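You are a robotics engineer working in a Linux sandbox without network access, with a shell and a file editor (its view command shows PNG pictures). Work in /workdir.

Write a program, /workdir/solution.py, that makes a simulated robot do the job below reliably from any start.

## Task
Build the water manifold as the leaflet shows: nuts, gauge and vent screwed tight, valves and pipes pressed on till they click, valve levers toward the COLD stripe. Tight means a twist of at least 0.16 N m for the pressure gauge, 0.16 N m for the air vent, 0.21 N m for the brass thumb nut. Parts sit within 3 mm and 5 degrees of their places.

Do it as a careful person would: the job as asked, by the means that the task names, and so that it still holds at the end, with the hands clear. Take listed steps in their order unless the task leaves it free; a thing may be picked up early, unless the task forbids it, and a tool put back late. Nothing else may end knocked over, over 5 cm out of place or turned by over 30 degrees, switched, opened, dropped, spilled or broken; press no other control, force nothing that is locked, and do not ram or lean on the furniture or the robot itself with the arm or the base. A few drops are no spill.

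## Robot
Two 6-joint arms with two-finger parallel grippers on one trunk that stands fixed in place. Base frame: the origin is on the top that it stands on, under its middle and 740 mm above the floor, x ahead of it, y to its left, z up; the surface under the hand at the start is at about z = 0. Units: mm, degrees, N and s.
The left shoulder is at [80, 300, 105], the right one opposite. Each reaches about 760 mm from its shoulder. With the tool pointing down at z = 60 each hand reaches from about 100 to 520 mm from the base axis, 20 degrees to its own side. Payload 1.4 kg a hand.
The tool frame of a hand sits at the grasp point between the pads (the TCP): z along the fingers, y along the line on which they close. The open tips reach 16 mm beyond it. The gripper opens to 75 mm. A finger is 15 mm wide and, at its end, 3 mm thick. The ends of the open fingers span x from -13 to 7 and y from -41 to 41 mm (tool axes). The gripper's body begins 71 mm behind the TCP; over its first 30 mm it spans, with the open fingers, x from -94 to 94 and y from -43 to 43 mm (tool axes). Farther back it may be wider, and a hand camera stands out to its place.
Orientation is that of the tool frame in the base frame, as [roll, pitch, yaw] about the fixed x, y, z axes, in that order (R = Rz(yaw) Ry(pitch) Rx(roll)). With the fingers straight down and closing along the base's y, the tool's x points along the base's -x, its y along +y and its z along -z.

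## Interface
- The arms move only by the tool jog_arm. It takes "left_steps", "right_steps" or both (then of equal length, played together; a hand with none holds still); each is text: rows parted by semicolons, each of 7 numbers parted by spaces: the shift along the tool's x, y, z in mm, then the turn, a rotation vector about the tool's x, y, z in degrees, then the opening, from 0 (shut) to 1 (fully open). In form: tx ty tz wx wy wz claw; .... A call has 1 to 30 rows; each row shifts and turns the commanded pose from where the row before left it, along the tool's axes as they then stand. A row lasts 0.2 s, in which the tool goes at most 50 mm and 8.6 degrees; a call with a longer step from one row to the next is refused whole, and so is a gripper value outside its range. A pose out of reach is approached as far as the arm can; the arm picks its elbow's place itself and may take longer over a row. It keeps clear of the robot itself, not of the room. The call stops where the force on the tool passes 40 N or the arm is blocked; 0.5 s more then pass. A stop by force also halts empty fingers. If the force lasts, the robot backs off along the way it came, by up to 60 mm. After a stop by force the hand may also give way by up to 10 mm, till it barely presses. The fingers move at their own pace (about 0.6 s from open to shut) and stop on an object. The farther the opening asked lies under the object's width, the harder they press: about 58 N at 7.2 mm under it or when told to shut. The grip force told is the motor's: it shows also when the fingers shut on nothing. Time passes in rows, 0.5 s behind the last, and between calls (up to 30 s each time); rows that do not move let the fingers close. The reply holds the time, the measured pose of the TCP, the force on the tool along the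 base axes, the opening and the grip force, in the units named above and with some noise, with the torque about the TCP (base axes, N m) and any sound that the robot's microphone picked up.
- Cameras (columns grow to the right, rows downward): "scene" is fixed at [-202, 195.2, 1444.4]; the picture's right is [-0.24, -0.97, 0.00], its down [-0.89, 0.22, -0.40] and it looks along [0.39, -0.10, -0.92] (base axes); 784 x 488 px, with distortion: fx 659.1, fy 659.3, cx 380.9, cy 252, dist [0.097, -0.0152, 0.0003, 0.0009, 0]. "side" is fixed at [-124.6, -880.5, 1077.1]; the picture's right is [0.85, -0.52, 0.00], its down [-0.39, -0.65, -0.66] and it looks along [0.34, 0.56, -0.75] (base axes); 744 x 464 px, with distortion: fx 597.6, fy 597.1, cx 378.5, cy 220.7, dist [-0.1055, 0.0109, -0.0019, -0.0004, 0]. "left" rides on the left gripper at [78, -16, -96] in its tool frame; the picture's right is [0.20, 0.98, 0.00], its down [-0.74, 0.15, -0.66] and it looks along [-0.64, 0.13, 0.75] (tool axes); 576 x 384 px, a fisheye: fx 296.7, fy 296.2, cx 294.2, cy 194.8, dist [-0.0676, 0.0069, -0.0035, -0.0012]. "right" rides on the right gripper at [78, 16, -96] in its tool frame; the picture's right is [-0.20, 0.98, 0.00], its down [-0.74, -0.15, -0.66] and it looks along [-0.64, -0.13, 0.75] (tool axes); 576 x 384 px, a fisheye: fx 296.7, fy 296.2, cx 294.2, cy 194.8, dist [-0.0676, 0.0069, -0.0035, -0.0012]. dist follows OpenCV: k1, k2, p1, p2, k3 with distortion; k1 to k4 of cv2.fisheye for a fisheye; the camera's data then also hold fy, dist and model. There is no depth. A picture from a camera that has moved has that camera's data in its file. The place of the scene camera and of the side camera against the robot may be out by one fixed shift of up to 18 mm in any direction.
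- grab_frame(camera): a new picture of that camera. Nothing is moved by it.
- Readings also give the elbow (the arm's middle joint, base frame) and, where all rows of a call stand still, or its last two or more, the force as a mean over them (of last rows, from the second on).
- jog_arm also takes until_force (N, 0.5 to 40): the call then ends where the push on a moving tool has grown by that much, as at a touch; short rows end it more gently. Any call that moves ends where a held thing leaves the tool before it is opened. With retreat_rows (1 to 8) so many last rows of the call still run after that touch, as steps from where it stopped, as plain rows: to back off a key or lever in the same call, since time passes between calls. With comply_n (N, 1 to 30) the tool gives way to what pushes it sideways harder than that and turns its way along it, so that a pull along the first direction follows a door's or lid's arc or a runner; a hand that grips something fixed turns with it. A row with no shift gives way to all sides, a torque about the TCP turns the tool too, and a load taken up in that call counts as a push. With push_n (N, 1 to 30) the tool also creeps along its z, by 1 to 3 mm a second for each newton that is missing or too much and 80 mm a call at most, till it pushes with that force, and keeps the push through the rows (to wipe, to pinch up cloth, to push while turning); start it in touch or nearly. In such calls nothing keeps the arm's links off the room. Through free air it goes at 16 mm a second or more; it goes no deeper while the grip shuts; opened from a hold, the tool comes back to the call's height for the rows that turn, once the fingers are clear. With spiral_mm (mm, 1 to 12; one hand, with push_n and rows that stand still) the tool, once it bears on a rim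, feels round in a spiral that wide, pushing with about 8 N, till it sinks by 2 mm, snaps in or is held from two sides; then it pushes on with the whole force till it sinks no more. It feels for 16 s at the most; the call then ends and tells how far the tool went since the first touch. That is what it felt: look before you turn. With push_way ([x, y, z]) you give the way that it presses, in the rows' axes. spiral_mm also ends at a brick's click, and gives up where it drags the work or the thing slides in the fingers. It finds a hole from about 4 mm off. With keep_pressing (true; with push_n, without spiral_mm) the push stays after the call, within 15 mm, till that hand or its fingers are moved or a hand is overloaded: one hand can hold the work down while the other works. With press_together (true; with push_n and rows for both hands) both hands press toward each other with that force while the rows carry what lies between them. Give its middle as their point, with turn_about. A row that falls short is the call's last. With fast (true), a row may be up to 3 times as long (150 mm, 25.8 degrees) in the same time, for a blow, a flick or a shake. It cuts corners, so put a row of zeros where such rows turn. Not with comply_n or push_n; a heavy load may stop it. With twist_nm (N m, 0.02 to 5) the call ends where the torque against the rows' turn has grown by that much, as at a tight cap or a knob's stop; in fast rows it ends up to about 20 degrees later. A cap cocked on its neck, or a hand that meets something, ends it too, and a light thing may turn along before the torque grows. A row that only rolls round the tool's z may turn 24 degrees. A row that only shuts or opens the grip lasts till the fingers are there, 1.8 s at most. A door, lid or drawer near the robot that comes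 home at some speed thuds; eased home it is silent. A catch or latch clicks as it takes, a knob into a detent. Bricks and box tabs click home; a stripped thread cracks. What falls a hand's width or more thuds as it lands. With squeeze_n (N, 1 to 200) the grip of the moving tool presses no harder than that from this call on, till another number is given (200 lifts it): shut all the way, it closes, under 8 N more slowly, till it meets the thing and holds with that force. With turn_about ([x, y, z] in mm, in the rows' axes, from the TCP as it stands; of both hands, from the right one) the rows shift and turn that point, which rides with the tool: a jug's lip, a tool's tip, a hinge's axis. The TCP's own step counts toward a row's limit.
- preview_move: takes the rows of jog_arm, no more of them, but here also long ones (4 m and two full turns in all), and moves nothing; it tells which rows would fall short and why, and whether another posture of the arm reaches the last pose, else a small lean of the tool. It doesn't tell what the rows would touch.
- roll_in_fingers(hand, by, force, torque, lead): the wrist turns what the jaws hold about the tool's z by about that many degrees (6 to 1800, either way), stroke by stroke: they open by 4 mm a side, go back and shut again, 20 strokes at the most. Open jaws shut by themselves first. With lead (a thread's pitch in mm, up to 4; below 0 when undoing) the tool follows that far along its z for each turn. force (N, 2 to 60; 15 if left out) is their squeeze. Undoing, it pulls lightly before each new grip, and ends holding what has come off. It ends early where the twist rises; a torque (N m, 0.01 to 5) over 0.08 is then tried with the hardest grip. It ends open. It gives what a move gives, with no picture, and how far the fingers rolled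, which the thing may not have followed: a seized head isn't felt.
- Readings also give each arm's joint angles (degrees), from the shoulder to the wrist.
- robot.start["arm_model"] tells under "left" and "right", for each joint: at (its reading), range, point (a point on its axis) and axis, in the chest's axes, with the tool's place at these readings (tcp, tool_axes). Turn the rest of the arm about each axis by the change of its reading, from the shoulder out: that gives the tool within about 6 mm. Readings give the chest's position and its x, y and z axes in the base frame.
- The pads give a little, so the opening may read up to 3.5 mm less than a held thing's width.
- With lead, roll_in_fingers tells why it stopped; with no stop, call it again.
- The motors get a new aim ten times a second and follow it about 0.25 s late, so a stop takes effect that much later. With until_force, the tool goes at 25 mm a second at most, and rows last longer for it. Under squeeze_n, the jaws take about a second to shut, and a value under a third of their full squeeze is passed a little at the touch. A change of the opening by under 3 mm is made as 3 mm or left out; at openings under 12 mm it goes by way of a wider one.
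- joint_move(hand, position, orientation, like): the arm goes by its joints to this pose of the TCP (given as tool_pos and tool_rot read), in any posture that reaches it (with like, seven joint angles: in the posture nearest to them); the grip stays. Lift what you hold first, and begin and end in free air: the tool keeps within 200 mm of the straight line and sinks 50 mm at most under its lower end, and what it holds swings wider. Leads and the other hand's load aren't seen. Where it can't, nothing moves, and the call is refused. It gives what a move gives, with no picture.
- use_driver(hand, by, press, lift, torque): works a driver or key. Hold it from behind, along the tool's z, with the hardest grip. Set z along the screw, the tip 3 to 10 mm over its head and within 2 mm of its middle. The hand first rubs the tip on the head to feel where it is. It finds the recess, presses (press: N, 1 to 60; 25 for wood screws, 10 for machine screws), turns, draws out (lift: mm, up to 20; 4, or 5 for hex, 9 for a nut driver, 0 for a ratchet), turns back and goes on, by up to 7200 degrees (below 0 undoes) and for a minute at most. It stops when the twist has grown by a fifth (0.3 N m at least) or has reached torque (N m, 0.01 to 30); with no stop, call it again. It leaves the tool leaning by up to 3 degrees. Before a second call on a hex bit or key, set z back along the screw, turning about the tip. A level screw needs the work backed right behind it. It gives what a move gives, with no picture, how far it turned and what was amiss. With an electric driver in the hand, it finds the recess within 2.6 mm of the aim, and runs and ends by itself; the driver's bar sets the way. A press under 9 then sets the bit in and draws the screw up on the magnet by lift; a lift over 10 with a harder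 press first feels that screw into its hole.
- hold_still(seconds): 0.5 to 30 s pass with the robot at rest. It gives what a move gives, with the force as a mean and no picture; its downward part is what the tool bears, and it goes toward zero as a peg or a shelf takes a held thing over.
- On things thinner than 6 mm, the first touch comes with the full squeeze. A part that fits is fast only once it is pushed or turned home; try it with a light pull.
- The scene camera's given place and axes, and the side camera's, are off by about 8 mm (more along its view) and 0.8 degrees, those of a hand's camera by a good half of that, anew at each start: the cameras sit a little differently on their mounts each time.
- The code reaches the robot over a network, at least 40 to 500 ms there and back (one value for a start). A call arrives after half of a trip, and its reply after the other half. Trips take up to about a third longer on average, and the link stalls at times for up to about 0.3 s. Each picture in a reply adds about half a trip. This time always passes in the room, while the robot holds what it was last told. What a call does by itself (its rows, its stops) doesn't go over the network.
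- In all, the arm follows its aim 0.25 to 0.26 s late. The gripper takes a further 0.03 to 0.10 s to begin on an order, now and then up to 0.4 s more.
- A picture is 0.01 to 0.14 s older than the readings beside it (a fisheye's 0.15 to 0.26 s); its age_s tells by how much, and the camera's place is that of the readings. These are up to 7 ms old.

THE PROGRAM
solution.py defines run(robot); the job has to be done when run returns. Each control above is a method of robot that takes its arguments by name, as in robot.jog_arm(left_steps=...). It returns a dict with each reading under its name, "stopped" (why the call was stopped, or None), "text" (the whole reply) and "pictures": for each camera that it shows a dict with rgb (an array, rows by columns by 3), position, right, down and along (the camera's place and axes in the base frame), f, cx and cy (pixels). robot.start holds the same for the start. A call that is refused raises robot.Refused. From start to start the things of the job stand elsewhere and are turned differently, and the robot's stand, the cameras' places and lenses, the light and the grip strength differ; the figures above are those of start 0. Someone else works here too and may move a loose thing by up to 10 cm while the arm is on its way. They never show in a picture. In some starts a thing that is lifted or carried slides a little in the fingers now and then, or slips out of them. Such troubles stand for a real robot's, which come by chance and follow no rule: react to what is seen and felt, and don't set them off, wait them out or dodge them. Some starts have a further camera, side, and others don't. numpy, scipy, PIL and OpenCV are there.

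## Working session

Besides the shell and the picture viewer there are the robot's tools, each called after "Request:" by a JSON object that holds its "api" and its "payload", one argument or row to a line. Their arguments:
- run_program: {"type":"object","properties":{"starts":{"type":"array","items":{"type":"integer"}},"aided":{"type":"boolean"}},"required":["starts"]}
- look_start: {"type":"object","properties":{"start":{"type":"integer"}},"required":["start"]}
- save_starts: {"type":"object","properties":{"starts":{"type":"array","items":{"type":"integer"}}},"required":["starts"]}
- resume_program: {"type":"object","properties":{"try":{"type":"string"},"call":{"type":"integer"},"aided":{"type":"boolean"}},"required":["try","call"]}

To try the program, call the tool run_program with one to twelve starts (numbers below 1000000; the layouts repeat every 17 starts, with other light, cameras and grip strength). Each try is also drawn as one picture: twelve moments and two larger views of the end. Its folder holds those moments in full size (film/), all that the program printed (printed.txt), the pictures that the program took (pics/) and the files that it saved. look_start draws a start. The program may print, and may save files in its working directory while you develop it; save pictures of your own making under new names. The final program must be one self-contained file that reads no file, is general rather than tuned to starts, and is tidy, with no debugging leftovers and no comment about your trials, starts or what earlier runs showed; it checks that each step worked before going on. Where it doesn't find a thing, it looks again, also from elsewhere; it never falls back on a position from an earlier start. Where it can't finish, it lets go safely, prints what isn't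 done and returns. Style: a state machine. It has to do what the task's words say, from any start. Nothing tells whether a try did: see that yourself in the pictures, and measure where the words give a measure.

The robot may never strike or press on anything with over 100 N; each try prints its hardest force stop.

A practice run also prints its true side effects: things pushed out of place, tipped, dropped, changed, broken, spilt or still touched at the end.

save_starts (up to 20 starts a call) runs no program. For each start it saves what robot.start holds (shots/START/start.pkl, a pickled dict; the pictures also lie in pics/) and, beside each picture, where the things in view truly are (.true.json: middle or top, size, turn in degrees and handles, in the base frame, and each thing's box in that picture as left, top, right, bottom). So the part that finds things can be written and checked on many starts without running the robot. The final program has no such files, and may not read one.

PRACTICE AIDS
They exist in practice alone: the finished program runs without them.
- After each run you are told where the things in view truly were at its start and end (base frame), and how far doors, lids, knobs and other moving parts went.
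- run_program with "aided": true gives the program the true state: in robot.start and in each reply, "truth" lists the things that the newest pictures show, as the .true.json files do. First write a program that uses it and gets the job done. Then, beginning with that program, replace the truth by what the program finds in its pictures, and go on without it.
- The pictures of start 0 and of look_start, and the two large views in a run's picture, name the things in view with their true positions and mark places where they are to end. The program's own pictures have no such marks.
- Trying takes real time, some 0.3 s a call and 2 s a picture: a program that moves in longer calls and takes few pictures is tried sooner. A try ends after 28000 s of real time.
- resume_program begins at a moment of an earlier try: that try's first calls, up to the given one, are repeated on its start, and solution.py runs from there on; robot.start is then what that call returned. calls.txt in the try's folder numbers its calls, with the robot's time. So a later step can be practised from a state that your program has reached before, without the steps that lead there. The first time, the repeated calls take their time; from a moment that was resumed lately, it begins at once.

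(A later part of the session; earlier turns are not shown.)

```bash
cd /workdir && cat src/07_recognition.py && cat exp/lab.py exp/b1.py tools/all.sh tools/ed.py
```

```text
# ------------------------------------------------------------------------------- recognition

def square(size):
    return np.ones((size, size), np.uint8)


def shoulder_range(places):
    return np.minimum(*(norm(places[..., :2] - shoulder(side)[:2]) for side in SIDE.values()))


def in_workspace(places):
    return (places[..., 0] > 20) & (shoulder_range(places) < 740) & (shoulder_range(places) > 80)


class Evidence:
    """For each colour, how much each pixel of a view speaks for or against a part being there."""

    def __init__(self, view):
        chances = view.chances.copy()
        chances[..., BRASS] = cv2.morphologyEx(view.chances[..., BRASS], cv2.MORPH_CLOSE, square(5))
        chances[..., RED:COPPER] = cv2.dilate(chances[..., RED:COPPER], square(3))
        chances = chances / np.float32(255)
        self.view, self.wood = view, chances[..., WOOD]
        self.votes = 1.4 * chances - 0.4 - 0.6 * self.wood[..., None] * (1 - chances)
        self.votes[..., GREY] += 0.5 * self.wood + 0.3 * chances[..., BLACK]
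        shade = sigmoid((view.tone[2] - 0.7 - np.log(view.rgb[..., 1] + np.float32(4))) / 0.1)
        self.votes[..., BLACK] = np.maximum(self.votes[..., BLACK], 1.2 * shade * self.wood - 1)
        self.open = view.inside(np.moveaxis(np.indices(self.wood.shape)[::-1], 0, -1), 1)
        self.hide(~self.open | view.mask(view.cover, 4))
        self.uncovered, self.raw_votes = self.open.copy(), self.votes.copy()

    def hide(self, mask):
        self.open &= ~mask
        self.votes[mask] = 0

    def show(self, mask):
        """Counts pixels again whose known bodies are in fact covered by a part."""
        mask = mask & self.uncovered
        self.open |= mask
        self.votes[mask] = self.raw_votes[mask]

    def explain(self, bodies):
        """Sets aside the colours of known bodies, but not those of what may lie on them."""
        mask = self.view.mask(bodies, 2)
        self.open &= ~mask
        self.votes[mask] = self.votes[mask].clip(0)
        for colour in range(GREY, COPPER + 1):
            own = [([solid for solid in solids if solid.colour == colour], T) for solids, T in bodies]
            self.votes[self.view.mask(own, 3), colour] = 0

    def seeds(self, colour, reach):
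        """Pixel places spread over the patches of one colour that lie on the table within reach."""
        patch = (self.votes[..., colour] > 0.2).astype(np.uint8)
        if colour in (BLACK, GREY):
            patch = cv2.morphologyEx(cv2.morphologyEx(patch, cv2.MORPH_CLOSE, square(3)), cv2.MORPH_OPEN, square(3))
        _, labels, stats, centres = cv2.connectedComponentsWithStats(patch)
        sizes = norm(self.view.on_level(centres, 15.0) - self.view.eye) / self.view.focal[0]
        found = []
        for k in np.flatnonzero(stats[1:, 4] * sizes[1:] ** 2 > (80 if colour in NAMES else 150)) + 1:
            pixels = np.argwhere(labels == k)[:, ::-1].astype(np.float32)
            count = int(len(pixels) * sizes[k] ** 2 / 900)
            found.append(centres[k])
            if 1 < count < 9:
                cv2.setRNGSeed(0)
                found += list(cv2.kmeans(pixels, count, None, (3, 8, 1.0), 1, cv2.KMEANS_PP_CENTERS)[2])
        found = np.array(found, float).reshape(-1, 2)
        places = self.view.on_level(found, 15.0)
        return found[(self.view.rays(found)[:, 2] < -0.3) & in_workspace(places)
                     & (norm(places - self.view.eye) < reach)]

    def weigh(self, kind, poses, offsets=np.zeros((1, 2)), most=220):
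        """For each pose and each shift in the picture: the area that speaks for it, shows, and faces us."""
        step = slice(None, None, max(1, len(kind.skin.points) // most))
        skin, view = kind.skin, self.view
        points = apply(poses, skin.points[step])
        facing = (skin.normals[step] @ np.swapaxes(poses[:, :3, :3], 1, 2) * unit(view.eye - points)).sum(-1)
        weights = np.maximum(facing, 0) * skin.areas[step] * step.step
        if kind.radius < 50:
            ways = (apply(inv(poses), [view.eye])[:, 0] - kind.middle) @ Skin.WAYS.T
            weights *= np.array([skin.exposed(int(way))[step] for way in ways.argmax(1)])
        uv = (view.project(points)[:, None] + offsets[:, None] + 0.5).astype(np.int32)
        rows, columns = np.clip(uv[..., 1], 0, len(self.open) - 1), np.clip(uv[..., 0], 0, self.open.shape[1] - 1)
        votes = (self.votes[rows, columns, skin.colours[step]] * weights[:, None]).sum(-1)
        return votes, (self.open[rows, columns] * weights[:, None]).sum(-1), weights.sum(-1)

    def guess(self, kind, seed, mark, rest):
        """The best pose of one rest that puts a mark near a seed, its votes, and their share of its area."""
        upright = abs(rest[2, 2]) > 0.99
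        yaws = np.arange(0, 1 if kind.round and upright else 180 if kind is CLAMP else 360, kind.yaw_step)
        poses = turn("z", yaws) @ rest
        marks = apply(poses, [mark])[:, 0]
        place = self.view.on_level(seed, marks[0, 2])
        poses[:, :3, 3] += place - marks
        stride = 5.0 * self.view.focal[0] / norm(place - self.view.eye)
        for steps in ((-1, 0, 1), (-1.8, -1.2, -0.6, 0, 0.6, 1.2, 1.8)):
            offsets = grid(steps, steps) * stride
            votes, shown, whole = self.weigh(kind, poses, offsets)
            poses, (i, j) = poses[np.argsort(-votes.max(1))[:3]], np.unravel_index(votes.argmax(), votes.shape)
        moved = self.view.on_level(seed + offsets[j], place[2]) - place
        return shift(*moved) @ poses[0], votes[i, j], votes[i, j] / max(shown[i, j], 0.6 * whole[i])

    def on_wood(self, kind, T):
        """Whether a thing is ringed by the table, which the pictures on the leaflet are not."""
        around = self.view.project(ring(kind.radius + 12, 0, 36, apply(T, kind.middle)))
        known = self.view.inside(around) & (sample(self.open.astype(np.uint8), around[None])[0] > 0)
        return known.sum() < 10 or sample(self.wood, around[None])[0, known].mean() > 0.3


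class Sighting:
    """A part's fitted pose in a view, and how well the colours there bear it out."""

    def __init__(self, evidence, kind, found):
        self.kind, self.fit, self.pose = kind, found, found.pose
        self.centre = apply(found.pose, kind.middle)
        self.support, shown, whole = (float(x.flat[0]) for x in evidence.weigh(kind, found.pose[None], most=600))
        self.visible, self.share = shown / whole, self.support / max(shown, 0.5 * whole)
        nearness = min(1.0, (240 / norm(self.centre - evidence.view.eye)) ** 0.7)
        self.refuted = self.visible > 0.6 and self.share < 0.15 - 1.2 * (1 - nearness)
        self.quality = found.score * np.clip(self.share / 0.55, 0, 1) * min(1.0, 0.3 + self.visible) * nearness

    @property
    def worth(self):
        return self.support * self.fit.score ** 2

    @property
    def clear(self):
        return self.share > 0.38 and self.fit.score > 0.45

    @property
    def sure(self):
        return self.share > 0.42 and self.fit.score > 0.6


def examine(evidence, kind, T, others=(), reaches=(10, 6, 3, 2)):
    """Fits a loose part's outline from a rough pose."""
    height, lean = (5.0, 8.0) if kind in (CLAMP, VENT, GAUGE) else (2.5, 3.0)
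    prior = belief(T, (25, 25, height), (lean, lean, 15))
    return Sighting(evidence, kind, fit(evidence.view, kind.solids, T, prior, others, reaches))


def fit_plate(view, solids, T):
    """Fits the plate, with what is on it, from a pose that may be a few centimetres off."""
    poses, offsets = T @ turn("z", np.arange(-8, 9, 2.0)), grid(*[np.arange(-48, 49, 4.0)] * 2)
    votes = Evidence(view).weigh(PLATE, poses, offsets, 300)[0]
    i, j = np.unravel_index(votes.argmax(), votes.shape)
    T = shift(*(view.on_level(view.project(T[:3, 3]) + offsets[j], T[2, 3]) - T[:3, 3])) @ poses[i]
    return fit(view, solids, T, belief(T, 30, 6), reaches=(25, 14, 8, 5, 3, 2, 2))


def recognise(evidence, kinds, others=(), reach=2500.0, reaches=(8, 5, 3, 2)):
    """All parts of these kinds that a view shows, the clearest first. They are hidden in the evidence."""
    tried, sightings = [], []
    for colour in sorted({colour for kind in kinds for colour, _ in kind.marks}):
        for seed in evidence.seeds(colour, reach):
            guesses = [(kind, *evidence.guess(kind, seed, mark, rest)) for kind in kinds
                       for c, mark in kind.marks if c == colour for rest in kind.rests]
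            for kind, T, _, _ in sorted((g for g in guesses if g[3] > 0.25), key=lambda g: -g[2])[:3]:
                if not any(kind is other and max(gap(T, pose)) < 6 for other, pose in tried):
                    tried.append((kind, T))
                    sightings.append(examine(evidence, kind, T, others, reaches))
    found = []
    for sighting in sorted(sightings, key=lambda s: -s.worth):
        sighting = Sighting(evidence, sighting.kind, sighting.fit)
        if sighting.clear and evidence.on_wood(sighting.kind, sighting.pose):
            found.append(sighting)
            evidence.hide(evidence.view.mask([(sighting.kind.solids, sighting.pose)], 2))
    return found


def spot_plate(views):
    """The plate's rough pose from the view that shows it best, or None."""
    found = [sighting for view in views for sighting in recognise(Evidence(view), [PLATE])]
    return levelled(max(found, key=lambda sighting: sighting.worth).pose) if found else None


import pickle, os, re, traceback, resource
np.set_printoptions(precision=1,suppress=True,linewidth=200)
NOW=[0.0]; TRUTH=[None]; PICS=[0]; JOB=[None]
def say(*a):
    with open('say.txt','a') as f: f.write(f'[{NOW[0]:.0f}] '+' '.join(map(str,a))+'\n')
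def put(name,e):
    with open(name+'.pkl','ab') as f: pickle.dump(e,f)
def remark(r): return [l for l in (r.get('text') or '').split('\n') if l and not l.startswith(('left_','right_','chest','time_s')) and 'joints allow' not in l]
def startno():
    m=re.search(r'start(\d+)',os.getcwd()); return int(m.group(1)) if m else int(os.environ.get('START',0))
def after(cls,name):
    def deco(f):
        old=getattr(cls,name)
        def new(s,*a,**k):
            r=old(s,*a,**k); f(s,r,*a,**k); return r
        setattr(cls,name,new)
    return deco
def r1(x): return np.round(np.asarray(x,float),1).tolist()
def caller():
    return [f.name for f in traceback.extract_stack()[:-2] if f.name not in ('new','run','<module>','play','steer','wrapped','logged')][-5:]
@after(Hand,'note')
def _(s,_r,reply):
    NOW[0]=reply['time_s']; rm=remark(reply)
    put('trace',dict(hand=s.name,aim=s.aim,q=s.q,tool=s.tool,opening=s.opening,r={k[len(s.name)+1:]:v for k,v in reply.items() if k.startswith(s.name)},t=NOW[0],text=rm,stopped=reply['stopped'],by=caller()))
    if reply['stopped'] or any('heard' in l for l in rm): say('   !',caller()[-3:],' | '.join(rm)[:160])
LAST=[None]
def flush():
    if LAST[0] is not None: put('log',LAST[0]); LAST[0]=None
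def picture(s):
    if not s.rested: s.play([s.aim])
    g=s.robot.grab_frame(camera=s.name); p=g['pictures'][s.name]; TRUTH[0]=g.get('truth') or TRUTH[0]; flush(); PICS[0]+=1; B=JOB[0].bench; h=JOB[0].crew.hold
    LAST[0]=dict(n=PICS[0],tag=' '.join(caller()[-3:]),hand=s.name,pic=p,q=s.q,slack=s.slack,width=s.width,truth=TRUTH[0],tool=s.tool,mount=s.mount,tone=s.tone,t=NOW[0],bodies=[],
        chart=np.array([B.chart.seen,B.chart.wood,B.chart.ridges,B.chart.stood_on],np.float16),errors=JOB[0].calibration and JOB[0].calibration.state,plate=B.plate,rack=B.rack,loose=[(x.kind.name,x.pose,x.quality,x.hole) for x in B.loose],steps=[(x.placed,x.fast,x.turned) for x in B.steps],hold=h and (h.part.kind.name,h.grasp,h.score),step=JOB[0].step and B.steps.index(JOB[0].step))
    return p
Hand.picture=picture
KINDS=[PLATE,CLAMP,NUT,GAUGE,VENT,*BARS.values(),*VALVES.values(),*PIPES.values()]
_fit=fit; FITS=[]
def fit(view,solids,T,*a,**k):
    f=_fit(view,solids,T,*a,**k); name=next((k.name for k in KINDS if k.solids is solids),'assembly'); FITS.append((name,round(f.score,2),f.count)); del FITS[:-4]
    if LAST[0] and view.rgb is LAST[0]['pic']['rgb']: LAST[0]['bodies'].append((name,f.pose,f.score,f.count))
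    return f
def logged(name):
    old=getattr(Job,name)
    def wrapped(s):
        c=time.process_time(); JOB[0]=s
        if name not in ('choose','search'): say(name.upper(),(f'{s.bench.steps.index(s.step)}:{s.step.kind.name}' if s.step else ''),(r1(s.part.centre),round(float(s.part.quality),2)) if s.part and name in ('pick','inspect') else '')
        try: return old(s)
        except Exception as e:
            say('  ##',type(e).__name__,e,'' if isinstance(e,Setback) else traceback.format_exc()); raise
        finally:
            if time.process_time()-c>8 and not os.environ.get('START'): say('   cpu',round(time.process_time()-c))
    setattr(Job,name,wrapped)
for _s in State:
    if _s is not State.END: logged(_s.name.lower())
@after(Calibration,'update')
def _(s,r,hand,q,slack,view,found):
    if not r or found.score<.75: say('   calib',hand.name,r,round(found.score,2))
@after(Job,'chart_anew')
def _(s,r): say('   plate',r1(s.calibration.state[24:]),'errors',r1(s.calibration.state[:24])); stock(s.bench)
def stock(B): say('   stock',', '.join(f'{p.kind.name} {p.centre.round().astype(int).tolist()} {p.quality:.2f}' for p in B.loose if not p.hole),'| rack',B.rack is not None)
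@after(Job,'search')
def _(s,r):
    say('SEARCH',s.crew.busy.name,'lacking',[k.name for k in KINDS[1:] if s.bench.lacking(k,SURE)>0],'->',r.name)
    if r is not State.CHOOSE or not any(s.bench.lacking(k,SURE)>0 for k in KINDS[1:]): stock(s.bench)
@after(Route,'pick')
def _(s,r,busy):
    if r: t=s.part.pose@r[1]@s.kind.grips[r[2]]; say('   route',r[0].name,'grip',r[2],'tilt',round(tilt_of(t)),'finish',round(min(s.finish[r[0]][r[2]],999)),'onward',round(min(s.onward[r[0]][r[2]],999)))
@after(Route,'put')
def _(s,r,*a,**k):
    if r[0] is not None: say('   stop at',r1(r[0][0][:3,3]))
_feel=Crew.feel
def feel(s,view):
    g=s.hold.grasp; _feel(s,view); m=s.hold.part.kind.middle; say(f'   #{PICS[0]} feel {s.hold.score:.2f}',r1(apply(s.hold.grasp,m)-apply(g,m)),r1(untwist(s.hold.grasp@inv(g))[3:]))
Crew.feel=feel
@after(Crew,'take')
def _(s,r,hand,part,*a): say(f'   #{PICS[0]} took q{part.quality:.2f}',r1(part.centre),'width',hand.width,'F',r1(hand.reading('wrist_force')))
@after(Fitter,'sight_seat')
def _(s,r,view,step): say(f'   #{PICS[0]} seat',FITS[-2 if step.carrier else -1:],r1(untwist(inv(s.bench.plate@step.seat)@r)))
@after(Fitter,'see_placed')
def _(s,r,step):
    say(f'   placed? fit {r[0].fit.score:.2f} n{r[0].fit.count} share {r[0].share:.2f} vis {r[0].visible:.2f}',r1(r[1]),'turned',round(step.turned),'fast',step.fast)
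    if TRUTH[0]:
        P=[t for t in TRUTH[0] if 'backplate' in t['name']]; ts=[t for t in TRUTH[0] if step.kind.name.split()[-1] in t['name']]
        if P and ts:
            c=apply(s.bench.plate@step.seat,step.kind.middle); t=min(ts,key=lambda t:norm(c-t['centre'])); T=shift(*P[0]['centre'][:2])@turn('z',P[0]['yaw'])
            say('   truth',t['name'],r1(apply(inv(T),t['centre'])),round(wrap(t['yaw']-P[0]['yaw'])),t['tilt'],t['foot_top_z'],'plate',P[0]['centre'][:2],P[0]['yaw'])
@after(Groping,'missed')
def _(s,r,offset):
    c=JOB[0].crew; say('   peck',r1(FOOT[0]),'tilt',round(tilt_of(c.hold.hand.tool)),'F',r1(c.hold.hand.reading('wrist_force')))
FOOT=[None]
@after(Fitter,'foot')
def _(s,r,seat): FOOT[0]=r
@after(Fitter,'lay')
def _(s,r,step,seat): say('   laid',r,r1(FOOT[0]))
@after(Hand,'exert')
def _(s,r,forces,point,**k): say('   exert',round(-forces[-1][2]),'tool',r1(s.tool[:3,3]),'F',r1(s.reading('wrist_force')))
@after(Fitter,'press')
def _(s,r,step,seat): say('   pressed',step.fast,r1(s.foot(seat)))
@after(Fitter,'thumb')
def _(s,r,step): say('   thumbed',step.fast)
@after(Fitter,'screw_on')
def _(s,r,step,seat): say('   screwed on',s.hold.span,r1(s.foot(seat)))
@after(Fitter,'best_strokes')
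def _(s,r,step): say('   strokes',r[0].name,'tilt',round(tilt_of(r[1])),'span',r[3])
@after(Hand,'sweep')
def _(s,r,tools,push=0,**k):
    if push: say('   stroke lag',round(wrap(heading(s.tool[:3,1])-heading(tools[-1][:3,1])),1),'off',r1((s.tool-tools[-1])[:3,3]),'w',s.width,'turned',round(JOB[0].step.turned),'M',s.reading('moment')[2])
@after(Hand,'wring')
def _(s,r,centre,torque): say(f'   wring {torque:.2f} gave {r[0]:.1f} left {r[1]:.2f} M',s.reading('moment')[2])
@after(Job,'finish')
def _(s,r): flush(); say('END cpu',round(time.process_time()),'MB',resource.getrusage(0).ru_maxrss//1024,'pics',PICS[0])

print=say
MOST_ROBOT_SECONDS=800.0
def run(robot):
    n=startno()%17; job=Job(robot); S_=job.bench.steps
    skip={'A':[],'B':[2,4],'C':[2,3,4,5,6,7,10,13,16,19]}['A' if n in (5,8,9,14) else 'B' if n in (3,10,1,15) else 'C']
    for k in skip: S_[k].done=True
    strip={5:[4],8:[5],9:[5],14:[4],3:[7],10:[7],1:[6],15:[6]}.get(n,[])
    @after(Fitter,'tighten')
    def _(s,r,hand,step,centre,width,span):
        if step.fast and S_.index(step) in strip:
            say('   STRIP TEST')
            for torque in (.5,.65,.8,1.0,1.2,1.45):
                for _ in range(3):
                    gave,left=hand.wring(centre,torque)
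                    if 'heard' in hand.reply['text'] or hand.reply['stopped']: return
                if left<.4*torque: return
    job.run()
#!/bin/bash
# all.sh JOBS FLAG starts...   (runs the program as built with 'lab' only)
j=$1; f=$2; shift 2; cd /workdir/tools; mkdir -p ../off; cat ../src/[0-9]*.py ../exp/lab.py > ../off/prog.py
printf '%s\n' "$@" | xargs -P $j -I{} sh -c "PROG=/workdir/off/prog.py nice -n 19 timeout 3000 python world.py {} $f > ../off/{}.out 2>&1"
def sub(p,a,b,n=1):
    import glob
    p=glob.glob('/workdir/src/'+p+'*')[0] if not p.startswith('/') else p; s=open(p).read(); assert a in s,(p,a); open(p,'w').write(s.replace(a,b) if n==0 else s.replace(a,b,n))
def cut(p,a,b,new):
    import glob
    p=glob.glob('/workdir/src/'+p+'*')[0] if not p.startswith('/') else p; s=open(p).read(); i=s.index(a); j=s.index(b,i) if b else len(s); open(p,'w').write(s[:i]+new+s[j:])
```

```bash
cd /workdir && cat tools/world.py; cat tools/lg.py; cat tools/t19.py; nproc; free -g
```

```text
"offline stand-in for the sim: python world.py START [troubles]"
import pickle,numpy as np,json,sys,importlib.util,os,time,cv2,shutil
N=int(sys.argv[1]); os.environ['START']=str(N); TROUBLE=len(sys.argv)>2 and sys.argv[2]=='t'
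D=f'/workdir/off/{N}'; shutil.rmtree(D,ignore_errors=True); os.makedirs(D); shutil.copy(os.environ.get('PROG','/workdir/solution.py'),D+'/solution.py'); os.chdir(D)
spec=importlib.util.spec_from_file_location('sol',D+'/solution.py'); S=importlib.util.module_from_spec(spec); sys.modules['sol']=S; spec.loader.exec_module(S)
from sol import *
rng=np.random.default_rng(N)
RGB=np.array([[121,97,70],[135,122,106],[30,26,22],[135,44,36],[46,64,118],[125,86,28],[100,47,20],[190,176,158],[70,64,58]],np.float32)
def report(*a): S.say('   WORLD',*a)
class Thing:
    def __init__(s,kind,pose,hole=None): s.kind,s.pose,s.hole,s.step,s.turned,s.snapped,s.torque=kind,pose,hole,None,0.,False,0.; s.snap=rng.uniform(14,30)
    @property
    def rise(s):
        j=s.step.joint
        return 0. if j.way=='lay' else 1.3*max(s.turns-s.turned/360,0) if j.way=='screw' else 0. if s.snapped else 2.
def tpose(t,z=0): return shift(*t['centre'][:2],z)@turn('z',t['yaw'])
LEAF={0:(555,-135,295,720),1:(570,-145,290,720),5:(560,-55,380,760),13:(545,-215,215,650)}
class R:
    class Refused(Exception): pass
    def __init__(s,n):
        s.start=pickle.load(open(f'/workdir/shots/{n}/start.pkl','rb')); truth=json.load(open(f'/workdir/shots/{n}/pics/000_scene.true.json'))['things']
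        s.r=dict(s.start); s.t=0; s.things=[]; s.steps=leaflet(); s.seen=set(); s.cpu=time.process_time(); s.fixed=[]; s.calls=0
        for t in truth:
            m=t['name']; c=RED if 'red' in m.split() else BLUE; z=max(t['foot_top_z'][0],0)
            if 'backplate' in m: s.plate=tpose(t)
            elif 'pipe' in m: s.rack=tpose(t)@shift(55,-24); s.things+=[Thing(PIPES[c],s.rack@shift(x,y,8),1) for c,x,y in RACK_HOLES]
            elif 'manifold bar' in m: s.things.append(Thing(BARS[c],tpose(t)@shift(-9.2)))
            elif 'clamp' in m:
                T=turn('y',t['tilt']) if t['tilt']>30 else turn('x',t['tilt']); T=shift(*t['centre'])@turn('z',t['yaw'])@T@shift(z=-6); s.things.append(Thing(CLAMP,T))
                if z>5: s.fixed.append(([box((-60,60),(-90,90),(0,z),WOOD)],tpose(t)))
            elif 'nut' in m: s.things.append(Thing(NUT,tpose(t)))
            elif 'gauge' in m: s.things.append(Thing(GAUGE,tpose(t,z)@GAUGE.rests[2*(t['tilt']>90)]))
            elif 'vent' in m: s.things.append(Thing(VENT,shift(*t['centre'])@turn('z',t['yaw']+90)@turn('y',t['tilt'])@shift(z=-27.5)))
            elif 'valve' in m: s.things.append(Thing(VALVES[c],tpose(t)@shift(-6)@turn('z',90)@VALVES[c].rests[1]))
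        pts=np.vstack([apply(t.pose,t.kind.hull) for t in s.things]+[apply(s.plate,PLATE.hull),apply(s.rack,RACK_WOOD[0].points)])
        best=max(((min(pts[np.abs(pts[:,1]-y)<225,0].max(),600)*-1-abs(y-60)*.02,y) for y in range(-200,300,20)))
        x,y0,y1,yw=LEAF.get(n,(max(545,-best[0]+10),best[1]-212,best[1]+212,max(pts[:,1].max()+70,420))); s.yw=yw
        s.fixed+=[([Solid([(x+k*187+d,y,k*300) for k in (0,1) for y in (y0,y1) for d in (0,8+(1-k)*180)],7)],np.eye(4)),(RACK_WOOD,s.rack),(PLATE.solids,s.plate)]
        s.H={}
        for h,side in SIDE.items():
            T=shift(*s.r[h+'_tool_pos']); T[:3,:3]=Rotation.from_euler('xyz',s.r[h+'_tool_rot'],degrees=True).as_matrix(); p=s.start['pictures'][h]
            H=s.H[h]=type('H',(),{})(); H.side,H.aim,H.q,H.w,H.squeeze,H.slack,H.held,H.name=side,T,inverse(side,T),75.,58.,0.,None,h; H.qa=H.q
            H.arm=Arm(side,Arm.USUAL+Arm.SPREAD*rng.normal(0,.9,12)); H.mount=inv(T)@given_pose(p); H.true_mount=H.mount@twist(rng.normal(0,1,6)*[2,2,2,.2,.2,.2]); H.cmd=75.
        s.rays={}; s.pics0={k:dict(v) for k,v in s.start['pictures'].items()}
        s.start=dict(s.start,pictures={k:s.grab_frame(k)['pictures'][k] for k in ('scene','left','right')})
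    def bodies(s): return s.fixed+[(t.kind.solids,t.pose) for t in s.things]
    def tool(s,H,q=None): return H.arm.tool(H.q if q is None else q,H.slack)
    def grab_frame(s,camera):
        c0=time.process_time(); p=dict(s.pics0[camera]); H=s.H.get(camera); pose=s.tool(H)@H.true_mount if H else shift(5,-8,6)@given_pose(p)
        if camera not in s.rays:
            v=View(p,np.eye(4),np.array([.2,-.28,4.6])); uv=np.moveaxis(np.indices(p['rgb'].shape[:2])[::-1],0,-1); s.rays[camera]=v,v.rays(uv.astype(float)).astype(np.float32),v.inside(uv,-1)
        v,rays,ins=s.rays[camera]; eye=pose[:3,3]; d=rays@pose[:3,:3].T.astype(np.float32); depth=-eye[2]/np.minimum(d[...,2],-1e-4); P=eye+d*depth[...,None]
        im=RGB[np.where((P[...,0]>800)|(P[...,0]<-120)|(P[...,1]>s.yw)|(P[...,1]<s.yw-1600),8,0)]
        bodies=s.bodies()+[(STAND,np.eye(4))]
        for G in s.H.values():
            bodies.append((gripper_solids(round(G.w)),s.tool(G))); bodies+=arm_bodies(G.side,G.q)[:2 if G is H else 6]
        for solids,T in bodies:
            seen=inv(pose)@T; o=inv(seen)[:3,3]
            for so in solids:
                X=apply(seen,np.vstack(so.pieces)); X=X[X[:,2]>.05*norm(X)]
                if not len(X): continue
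                uv=v.pixel(X); (a,b),(c,e)=np.maximum(uv.min(0)-6,0).astype(int),np.maximum(uv.max(0)+7,0).astype(int); r=rays[b:e,a:c]
                if not r.size: continue
                slope=r@(so.planes[:,:3]@seen[:3,:3].T).T.astype(np.float32); slope[slope==0]=1e-9; t=-(so.planes[:,:3]@o+so.planes[:,3]).astype(np.float32)/slope; en=np.where(slope>0,-1e9,t); k=en.argmax(-1); en=en.max(-1)
                hit=(en<np.where(slope>0,t,1e9).min(-1))&(en>0)&(en<depth[b:e,a:c]); depth[b:e,a:c][hit]=en[hit]
                im[b:e,a:c][hit]=RGB[so.colour]*(.88+.12*(so.planes[:,:3]@T[2,:3])[k[hit]])[:,None]
        im=cv2.GaussianBlur(im*ins[...,None],(0,0),.8)+rng.standard_normal(im.shape,np.float32)*2; p['rgb']=im.clip(0,255).astype(np.uint8)
        if H: G=forward(H.side,H.q)@H.mount; p.update(position=G[:3,3],right=G[:3,0],down=G[:3,1],along=G[:3,2])
        s.t+=.4; s.cpu+=time.process_time()-c0; return dict(pictures={camera:p})
    def seat_for(s,th,pose):
        for st in s.steps:
            if st.kind is th.kind and not any(o.step is st for o in s.things if o is not th):
                seat=s.plate@st.seat; rel=inv(seat)@pose@th.kind.symmetries; rel=rel[rel[:,2,2]>.97]
                if not len(rel): continue
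                L={'b':128,'c':0}.get(th.kind.name.split()[-1][0],0); e=norm(apply(rel,[(L,0,0),(-L,0,0)])[...,:2]-[(L,0),(-L,0)]).max(1)+1e-4*np.abs(heading(rel[:,:3,0])); k=e.argmin()
                if L: e[k]=max(np.abs(apply(rel[k],[(L,0,0),(-L,0,0)])[:,1]).max(),abs(rel[k,0,3])*.7)
                if e[k]<12: return st,e[k],rel[k],th.kind.symmetries[k] if len(rel)==len(th.kind.symmetries) else None
        return None
    def move(s,H,qa):
        th=H.held; fr=FRICTION_LEAD*(1+rng.normal(0,.06,6)); q0=H.q; heard=[]
        J=jacobian(H.side,q0+H.arm.zeros,apply(H.grasp,th.kind.middle) if th else FINGERTIP)
        def at(f,m=0): a=qa+(J[:,2]*(f-(th.kind.weight if th else 0))+J[:,5]*m)/STIFFNESS; return np.clip(q0,a-fr,a+fr)
        def solve(g,lo,hi):
            for _ in range(14): mid=(lo+hi)/2; lo,hi=(mid,hi) if g(mid)<0 else (lo,mid)
            return hi
        f=m=0.; floor=None; top=None; T0=s.tool(H)
        if th:
            if th.step is None:
                near=s.seat_for(th,T0@H.grasp)
                if near:
                    st,e,rel,_=near; nxt=s.seat_for(th,s.tool(H,at(0))@H.grasp)
                    if nxt and nxt[2][2,3]<st.joint.entry-2.5 and rel[2,3]>st.joint.entry-3 and min(e,nxt[1])<st.joint.play+.2:
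                        th.step=st; th.turns=st.joint.turns+rng.uniform(-.3,.3); th.turned=0.; report('in',th.kind.name,round(e,1))
                        if th.kind in VALVES.values() and abs(heading(rel[:3,0]))>4: report('YAW',heading(rel[:3,0]))
                    elif rel[2,3]>st.joint.entry-6: floor=st.seat[2,3]+st.joint.entry-2.5
            feet=lambda q: apply(s.tool(H,q)@H.grasp,[(0,0,0),th.kind.middle*UP*2])[:,2].min()
            if th.step:
                floor=th.step.seat[2,3]+th.rise-2
                if th.turned>100 or th.snapped: top=floor+3.5
                if th.step.joint.way=='screw':
                    ang=lambda q: th.turned+wrap(heading(T0[:3,1])-heading(s.tool(H,q)[:3,1])); tq=lambda q: max(ang(q)-th.turns*360,0)*.03
                    if tq(at(0))>0 and ang(at(0))>th.turned-.01:
                        c=(s.plate@th.step.seat)[:3,3]; ah=np.subtract(*H.arm.solve(np.array([turned_about(c,-UP)@T0,T0]))); drive=lambda d: STIFFNESS*ah@(qa-q0-ah*d-np.sign(ah)*fr); cap=H.squeeze*H.w*.5e-3
                        res=lambda d: min(max(th.turned+d-th.turns*360,0)*.03,cap); d=solve(lambda d:res(d)-drive(d),0,30) if drive(0)>res(0) else 0
                        th.torque=max(th.torque,res(d)); th.turned=min(th.turned+d,th.turns*360+th.torque/.03); H.q=q0+ah*d; H.f=0; th.pose=s.tool(H)@H.grasp; return heard
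                    else: th.turned=max(ang(at(0)),0)
            elif floor is None: floor=-1.5+(8 if th.hole else 0); feet=lambda q: apply(s.tool(H,q)@H.grasp,th.kind.hull)[:,2].min()
        elif H.w<5:
            tip=apply(T0,FINGERTIP); feet=lambda q: apply(s.tool(H,q),FINGERTIP)[2]
            th2=next((o for o in s.things if o.step and norm(o.pose[:2,3]-tip[:2])<9 and abs(tip[2]-o.pose[2,3]-o.kind.top)<12),None)
            if th2: floor=th2.pose[2,3]+th2.kind.top
        if floor is not None and feet(at(0,m))<floor: f=solve(lambda f:feet(at(f,m))-floor,0,120)
        if top is not None and feet(at(0,m))>top: f=solve(lambda f:feet(at(f,m))-top,-120,0)
        o=th or (H.w<5 and floor is not None and th2)
        if o and o.step and o.step.joint.way=='press' and not o.snapped and f>o.snap: o.snapped=True; heard.append('snap'); o.pose=shift(z=-2)@o.pose
        q=at(f,m); H.slack=float(np.clip(H.slack-(q[0]-q0[0])/Arm.PLAY[0],-1,1)); H.q=q; H.f=f
        if th:
            th.pose=s.tool(H)@H.grasp
            if th.step and not th.snapped and th.turned<100 and feet(q)>th.step.seat[2,3]+th.step.joint.entry+1: th.step=None
            if th.hole and th.pose[2,3]>40: th.hole=None
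        for k in np.linspace(0,1,int(travel_cost(q0,q)/12)+2)[1:]: s.collide(H,q0+(q-q0)*k)
        return heard
    def collide(s,H,q):
        T=s.tool(H,q); groups=[('fingers',apply(T,finger_points(round(H.w)))),('body',apply(T,BODY_POINTS))]
        if H.held and not H.held.step and not H.held.hole and not s.seat_for(H.held,T@H.grasp): groups.append(('load',apply(T@H.grasp,H.held.kind.hull)))
        for what,P in groups:
            if P[:,2].min()<-2.5-2*(what=='load'): s.once(what,'table',P[:,2].min())
            if P[:,1].max()>s.yw+30: s.once(what,'wall',0)
            for name,solids,B,rad in [('fixed%d'%k,*b,400) for k,b in enumerate(s.fixed)]+[(t.kind.name,t.kind.solids,t.pose,t.kind.radius*2) for t in s.things if t is not H.held]:
                if rad<400 and norm(P[0]-B[:3,3])>rad+200: continue
                X=apply(inv(B),P)
                for so in solids:
                    Y=X[norm(X-so.middle)<so.radius]
                    if len(Y):
                        d=-(Y@so.planes[:,:3].T+so.planes[:,3]).max(1).min()
                        if d>1.5: s.once(what,name,d)
    def once(s,a,b,d):
        if (a,b,int(s.t/15)) not in s.seen: s.seen.add((a,b,int(s.t/15))); report('HIT',a,b,round(d,1),S.caller()[:-2])
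    def grip(s,H,cmd):
        T=s.tool(H)
        if H.held and cmd>H.w+1: s.drop(H)
        if not H.held and cmd<H.w:
            for th in s.things:
                X=apply(inv(T)@th.pose,th.kind.skin.points if th.kind.radius<100 else grid(np.arange(-100,100,4.),(-12.4,12.4),(3,9,15,21,27))); X=X[(X[:,2]<16)&(X[:,2]>-25)&(X[:,0]<8)&(X[:,0]>-8-.7*(14-X[:,2]))&(np.abs(X[:,1])<H.w/2+3)]
                if len(X)>3 and np.ptp(X[:,1])>max(cmd,6):
                    w=np.ptp(X[:,1]); mid=(X[:,1].max()+X[:,1].min())/2; H.held,H.w=th,w-1; H.grasp=shift(y=-mid)@inv(T)@th.pose
                    if abs(mid)>3.5: report('off-centre grip',th.kind.name,round(mid,1))
                    return
        if not H.held: H.w=cmd
    def drop(s,H):
        th,H.held=H.held,None
        if th.step:
            seat=s.plate@th.step.seat; rel=inv(seat)@th.pose@th.kind.symmetries; rel=rel[rel[:,2,2].argsort()[::-1][:max(1,(rel[:,2,2]>.5).sum())]]; yaw=heading(rel[:,:3,0]); th.pose=seat@shift(z=th.rise)@turn('z',yaw[np.abs(yaw).argmin()]*(th.kind.radius<50)); return
        if th.hole: return
        low=apply(th.pose,th.kind.hull)[:,2].min(); T=th.pose
        if th.kind.round and abs(T[2,2])<.97: T=T@turn('z',heading(T[2,:2])+180)
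        poses,rests=T@th.kind.symmetries,np.array(th.kind.rests[:th.kind.plain_rests]); le=angle_between(poses[:,None,2,:3],rests[:,2,:3])
        if th.kind is CLAMP: le[:,1]+=20
        i,j=np.unravel_index(le.argmin(),le.shape); c=apply(poses[i],th.kind.middle); T=turned_about(c,swing(poses[i,:3,:3]@rests[j,2,:3],UP))@poses[i]; th.pose=on_table(th.kind.solids,T)
        if low>6:
            report('FELL',th.kind.name,round(low)); 
            for _ in range(300):
                T=shift(*rng.normal(0,50+_/3,2))@th.pose; P=apply(T,th.kind.hull)
                if grown(height_map([b for b in s.bodies() if b[1] is not th.pose]),5)[cells(P[:,:2])].max()<1: th.pose=T; break
    def jog_arm(s,fast=False,squeeze_n=None,twist_nm=None,**k):
        c0=time.process_time(); s.t+=c0-s.cpu; heard=[]; stopped=None; s.calls+=1
        (key,text),=k.items(); H=s.H[key[:-6]]; rows=np.array([r.split() for r in text.split(';')],float); m=3 if fast else 1
        assert len(rows)<=30 and np.isfinite(rows).all()
        if (norm(rows[:,:3])>50*m).any() or (norm(rows[:,3:6])>8.6*m).any() or rows[:,6].max()>1: report('REFUSED',norm(rows[:,:3]).max(),norm(rows[:,3:6]).max()); raise s.Refused('long step')
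        if squeeze_n: H.squeeze=min(squeeze_n,58)
        for x in rows:
            if abs(x[6]*75-H.cmd)>.5: H.cmd=x[6]*75; s.grip(H,H.cmd); s.t+=.6*(not x[:6].any() or np.abs(x[:6]).max()<.01)
            H.aim=H.aim@twist(x[:6]); qa=inverse(H.side,H.aim)
            if margin(qa)<-.3: s.once('aim','unreachable',margin(qa)); qa=np.clip(np.where(np.isnan(qa),H.qa,qa),*LIMITS.T)
            for u in (.5,1): heard+=s.move(H,H.qa+(qa-H.qa)*u)
            H.qa=qa; s.t+=.2
            if H.f>40: stopped='force'; H.aim,H.qa=forward(H.side,H.q),H.q; break
            if TROUBLE and H.held and not H.held.step and fast and rng.random()<.012:
                if rng.random()<.35: s.drop(H); H.w=0; stopped='the held thing left the tool'; H.aim,H.qa=forward(H.side,H.q),H.q; break
                x=rng.normal(0,1,6)*[2,0,2,0,5,0]; H.grasp=twist(x)@H.grasp; report('SLID',x)
        if TROUBLE and fast and not H.held and rng.random()<.05:
            th=min((t for t in s.things if not t.step and not t.hole),key=lambda t:norm(t.pose[:2,3]-s.tool(H)[:2,3]),default=None)
            for _ in range(30 if th else 0):
                T=shift(*unit(rng.normal(0,1,2))*rng.uniform(50,100))@th.pose; P=apply(T,th.kind.hull)
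                if in_workspace(P).all() and grown(height_map([b for b in s.bodies() if b[1] is not th.pose]+[(gripper_solids(75),s.tool(H))]*int(s.tool(H)[2,3]<70)),8)[cells(P[:,:2])].max()<1: th.pose=T; report('MOVED',th.kind.name); break
        T=forward(H.side,H.q); h=H.name; s.t+=.7
        s.r.update({h+'_tool_pos':T[:3,3].round(1).tolist(),h+'_tool_rot':Rotation.from_matrix(T[:3,:3]).as_euler('xyz',degrees=True).round(1).tolist(),h+'_grip_width':round(H.w,1),h+'_wrist_force':[0,0,H.f]})
        s.cpu=time.process_time(); return dict(s.r,stopped=stopped,time_s=s.t,text=(stopped or '')+'\n'+('heard: snap' if heard else ''))
r=R(N%17); t=time.time()
if os.environ.get('FROM'): exec(open('/workdir/tools/'+os.environ['FROM']).read())
else: S.run(r)
bad=[f'{t.kind.name}:{"loose" if not t.step else round(t.torque,2)}' for t in r.things if not t.step or t.step.joint.way=='press' and not t.snapped or t.torque<t.step.joint.torque]
txt=open('say.txt').read()
print(f'RESULT {N} robot {r.t:.0f}s calls {r.calls} real {time.time()-t:.0f}s bad {bad} setbacks {txt.count("##")} hits {txt.count("HIT")} stops {txt.count("stop at")} torques',[round(t.torque,2) for t in r.things if t.torque])
from tr import *
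import os
KINDS={k.name:k for k in [PLATE,CLAMP,NUT,GAUGE,VENT,*BARS.values(),*VALVES.values(),*PIPES.values()]}
def folder(n): return f'/workdir/off/{n}' if isinstance(n,int) else glob.glob(f'/workdir/runs/{n}')[0]
def each(n,f='log'):
    with open(folder(n)+f'/{f}.pkl','rb') as fh:
        while True:
            try: yield pickle.load(fh)
            except EOFError: return
def entry(n,k): return next(e for e in each(n) if e['n']==k)
def at(n,t): return [e for e in each(n) if e['t']<=t+.5][-1]
class Rb: pass
def crew_of(e,layout=0,walls=None):
    r=Rb(); r.start=start(layout%17); C=Fitter(r); B=C.bench; B.plate,B.rack=e['plate'],e['rack']; C.floor=48.
    B.loose=[Part(KINDS[k],T,q,h) for k,T,q,h in e['loose']]
    for s,x in zip(B.steps,e['steps']): s.placed,s.fast,s.turned=x
    if e.get('chart') is not None: B.chart.seen,B.chart.wood,B.chart.ridges,B.chart.stood_on=[np.asarray(x,float) for x in e['chart'][:3]]+[e['chart'][3]>0]
    for h in C.hands:
        h.q=PARKED
        if e.get('errors') is not None: h.arm=Arm(h.side,e['errors'][12*(h.side<0):][:12])
        if h.name==e['hand']: h.q,h.slack,h.mount,h.tone,C.busy=e['q'],e['slack'],e['mount'],e['tone'],h; h.reply=dict(h.reply); h.reply[h.name+'_grip_width']=e['width']
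    return C
def shown(e,s=1.5,crop=None,extra=(),only=None):
    v=vw(e); C=crew_of(e); last={}
    for name,T,sc,cnt in e['bodies']:
        if sc>.3 and (only is None or name in only): last[name,tuple((T[:2,3]/25).round())]=(KINDS[name].solids if name in KINDS else C.bench.assembly(),T)
    return over(v,list(last.values())+list(extra),s,crop)
def topmap(C,marks=()):
    H=C.bench.heights(); im=cv2.applyColorMap(np.clip(H*2.5,0,255).astype(np.uint8),cv2.COLORMAP_TURBO)[...,::-1].copy(); im[H<1]=np.where(np.kron(C.bench.chart.bare(),np.ones((4,4)))[H<1,None],200,120)
    for p in [shoulder(1),shoulder(-1),*marks]: r,c=cells(np.asarray(p)[:2]); cv2.circle(im,(int(c),int(r)),4,(255,0,255),2)
    return im[::-1,::-1]
from lg import *
n,t,name=int(sys.argv[1]) if sys.argv[1].isdigit() else sys.argv[1],float(sys.argv[2]),sys.argv[3]; near=np.array(eval(sys.argv[4]),float)
e=at(n,t); C=crew_of(e,0); B=C.bench; K=KINDS[name]
p=min(B.parts(K),key=lambda p:norm(p.centre[:2]-near)); print(p.pose); R=Route(B,C.hands,p,B.steps[e['step']])
for h in C.hands: c=R.grip_costs(h,p.pose[None])[0].min(0); print(h.name,'here',{int(k):round(c[k]) for k in np.flatnonzero(c<NEVER)})
R.add_stops()
for h in C.hands: print(h.name,'onward',R.onward[h].clip(0,999).round().astype(int))
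print(tilt_of(K.grips).round().astype(int)); sheet('a',[topmap(C,[p.centre])],1,1)
2
               total        used        free      shared  buff/cache   available
Mem:               3           0           3           0           0           3
Swap:              0           0           0
```

```bash
cd /workdir && ls runs | grep 013; ls runs/013_start56; tail -n 75 runs/013_start56/say.txt | cut -c1-190
```

```text
013_start51
013_start52
013_start53
013_start54
013_start56
013_start58
013_start59
013_start60
013_start61
013_start64
013_start65
013_start66
calls.txt
film
film.png
log.pkl
pics
printed.txt
say.txt
solution.py
trace.pkl
[475] RECOVER 5:nut 
[476] CARRY 5:nut 
[476]    #60 feel 0.79 [0.1, -0.1, -0.1] [0.0, 0.5, 0.0]
[476]    stop at [190.0, 90.0, 0.0]
[482]   ## Setback the left arm did not get there: it fell short 
[482] Setback in state CARRY: the left arm did not get there: it fell short
[482] RECOVER 5:nut 
[483] CARRY 5:nut 
[483]    #61 feel 0.77 [0.1, 0.1, -0.3] [-0.0, 0.3, -0.1]
[483]    stop at [130.0, 90.0, 0.0]
[492]   ## Setback the left arm did not get there: it fell short 
[492] Setback in state CARRY: the left arm did not get there: it fell short
[492] RECOVER 5:nut 
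[493] CARRY 5:nut 
[493]    #62 feel 0.77 [0.0, 0.0, 0.1] [0.1, 0.5, -0.1]
[493]    stop at [130.0, 90.0, 0.0]
[505]   ## Setback the left arm did not get there: it fell short 
[505] Setback in state CARRY: the left arm did not get there: it fell short
[505] RECOVER 5:nut 
[506] CARRY 5:nut 
[506]    #63 feel 0.78 [0.2, 0.0, -0.3] [-0.1, -0.0, -0.1]
[506]    stop at [190.0, 90.0, 0.0]
[512]   ## Setback the left arm did not get there: it fell short 
[512] Setback in state CARRY: the left arm did not get there: it fell short
[512] RECOVER 5:nut 
[513] CARRY 5:nut 
[513]    #64 feel 0.80 [0.1, -0.1, -0.2] [0.2, 0.2, -0.0]
[513]    stop at [130.0, 90.0, 0.0]
[519]   ## Setback the left arm did not get there: it fell short 
[519] Setback in state CARRY: the left arm did not get there: it fell short
[519] RECOVER 5:nut 
[521] CARRY 5:nut 
[521]    #65 feel 0.82 [0.1, -0.1, -0.2] [0.1, 0.5, 0.1]
[521]    stop at [250.0, 80.0, 0.0]
[526]   ## Setback the left arm did not get there: it fell short 
[526] Setback in state CARRY: the left arm did not get there: it fell short
[526] RECOVER 5:nut 
[527] CARRY 5:nut 
[527]    #66 feel 0.83 [-0.1, 0.1, 0.2] [-0.1, 0.2, 0.0]
[527]    stop at [250.0, 80.0, 0.0]
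[533]   ## Setback the left arm did not get there: it fell short 
[533] Setback in state CARRY: the left arm did not get there: it fell short
[533] RECOVER 5:nut 
[535] CARRY 5:nut 
[535]    #67 feel 0.82 [0.1, -0.1, -0.2] [0.1, 0.2, 0.0]
[535]    stop at [250.0, 80.0, 0.0]
[542]   ## Setback the left arm did not get there: it fell short 
[542] Setback in state CARRY: the left arm did not get there: it fell short
[542] RECOVER 5:nut 
[543] CARRY 5:nut 
[543]    #68 feel 0.79 [0.1, 0.0, -0.2] [-0.0, 0.0, -0.1]
[543]    stop at [160.0, 30.0, 0.0]
[549]   ## Setback the left arm did not get there: it fell short 
[549] Setback in state CARRY: the left arm did not get there: it fell short
[549] FINISH 5:nut 
[549]    stop at [160.0, 30.0, 0.0]
[554] Setback while clearing up: the left arm did not get there: it fell short
[566] Setback while clearing up: the left arm did not get there: it fell short
[566] Not done: the nut of panel 4 is not fitted.
[566] Not done: the nut of panel 4 is not fitted.
[566] Not done: the vent of panel 5 is not fitted.
[566] Not done: the gauge of panel 5 is not fitted.
[566] Not done: the red valve of panel 6 is not fitted.
[566] Not done: the red valve of panel 6 is not fitted.
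[566] Not done: the red valve of panel 6 is not fitted.
[566] Not done: the blue valve of panel 7 is not fitted.
[566] Not done: the blue valve of panel 7 is not fitted.
[566] Not done: the blue valve of panel 7 is not fitted.
[566] Not done: the red pipe of panel 8 is not fitted.
[566] Not done: the red pipe of panel 8 is not fitted.
[566] Not done: the red pipe of panel 8 is not fitted.
[566] Not done: the blue pipe of panel 8 is not fitted.
[566] Not done: the blue pipe of panel 8 is not fitted.
[566] Not done: the blue pipe of panel 8 is not fitted.
[566] END cpu 72 MB 204 pics 68
```

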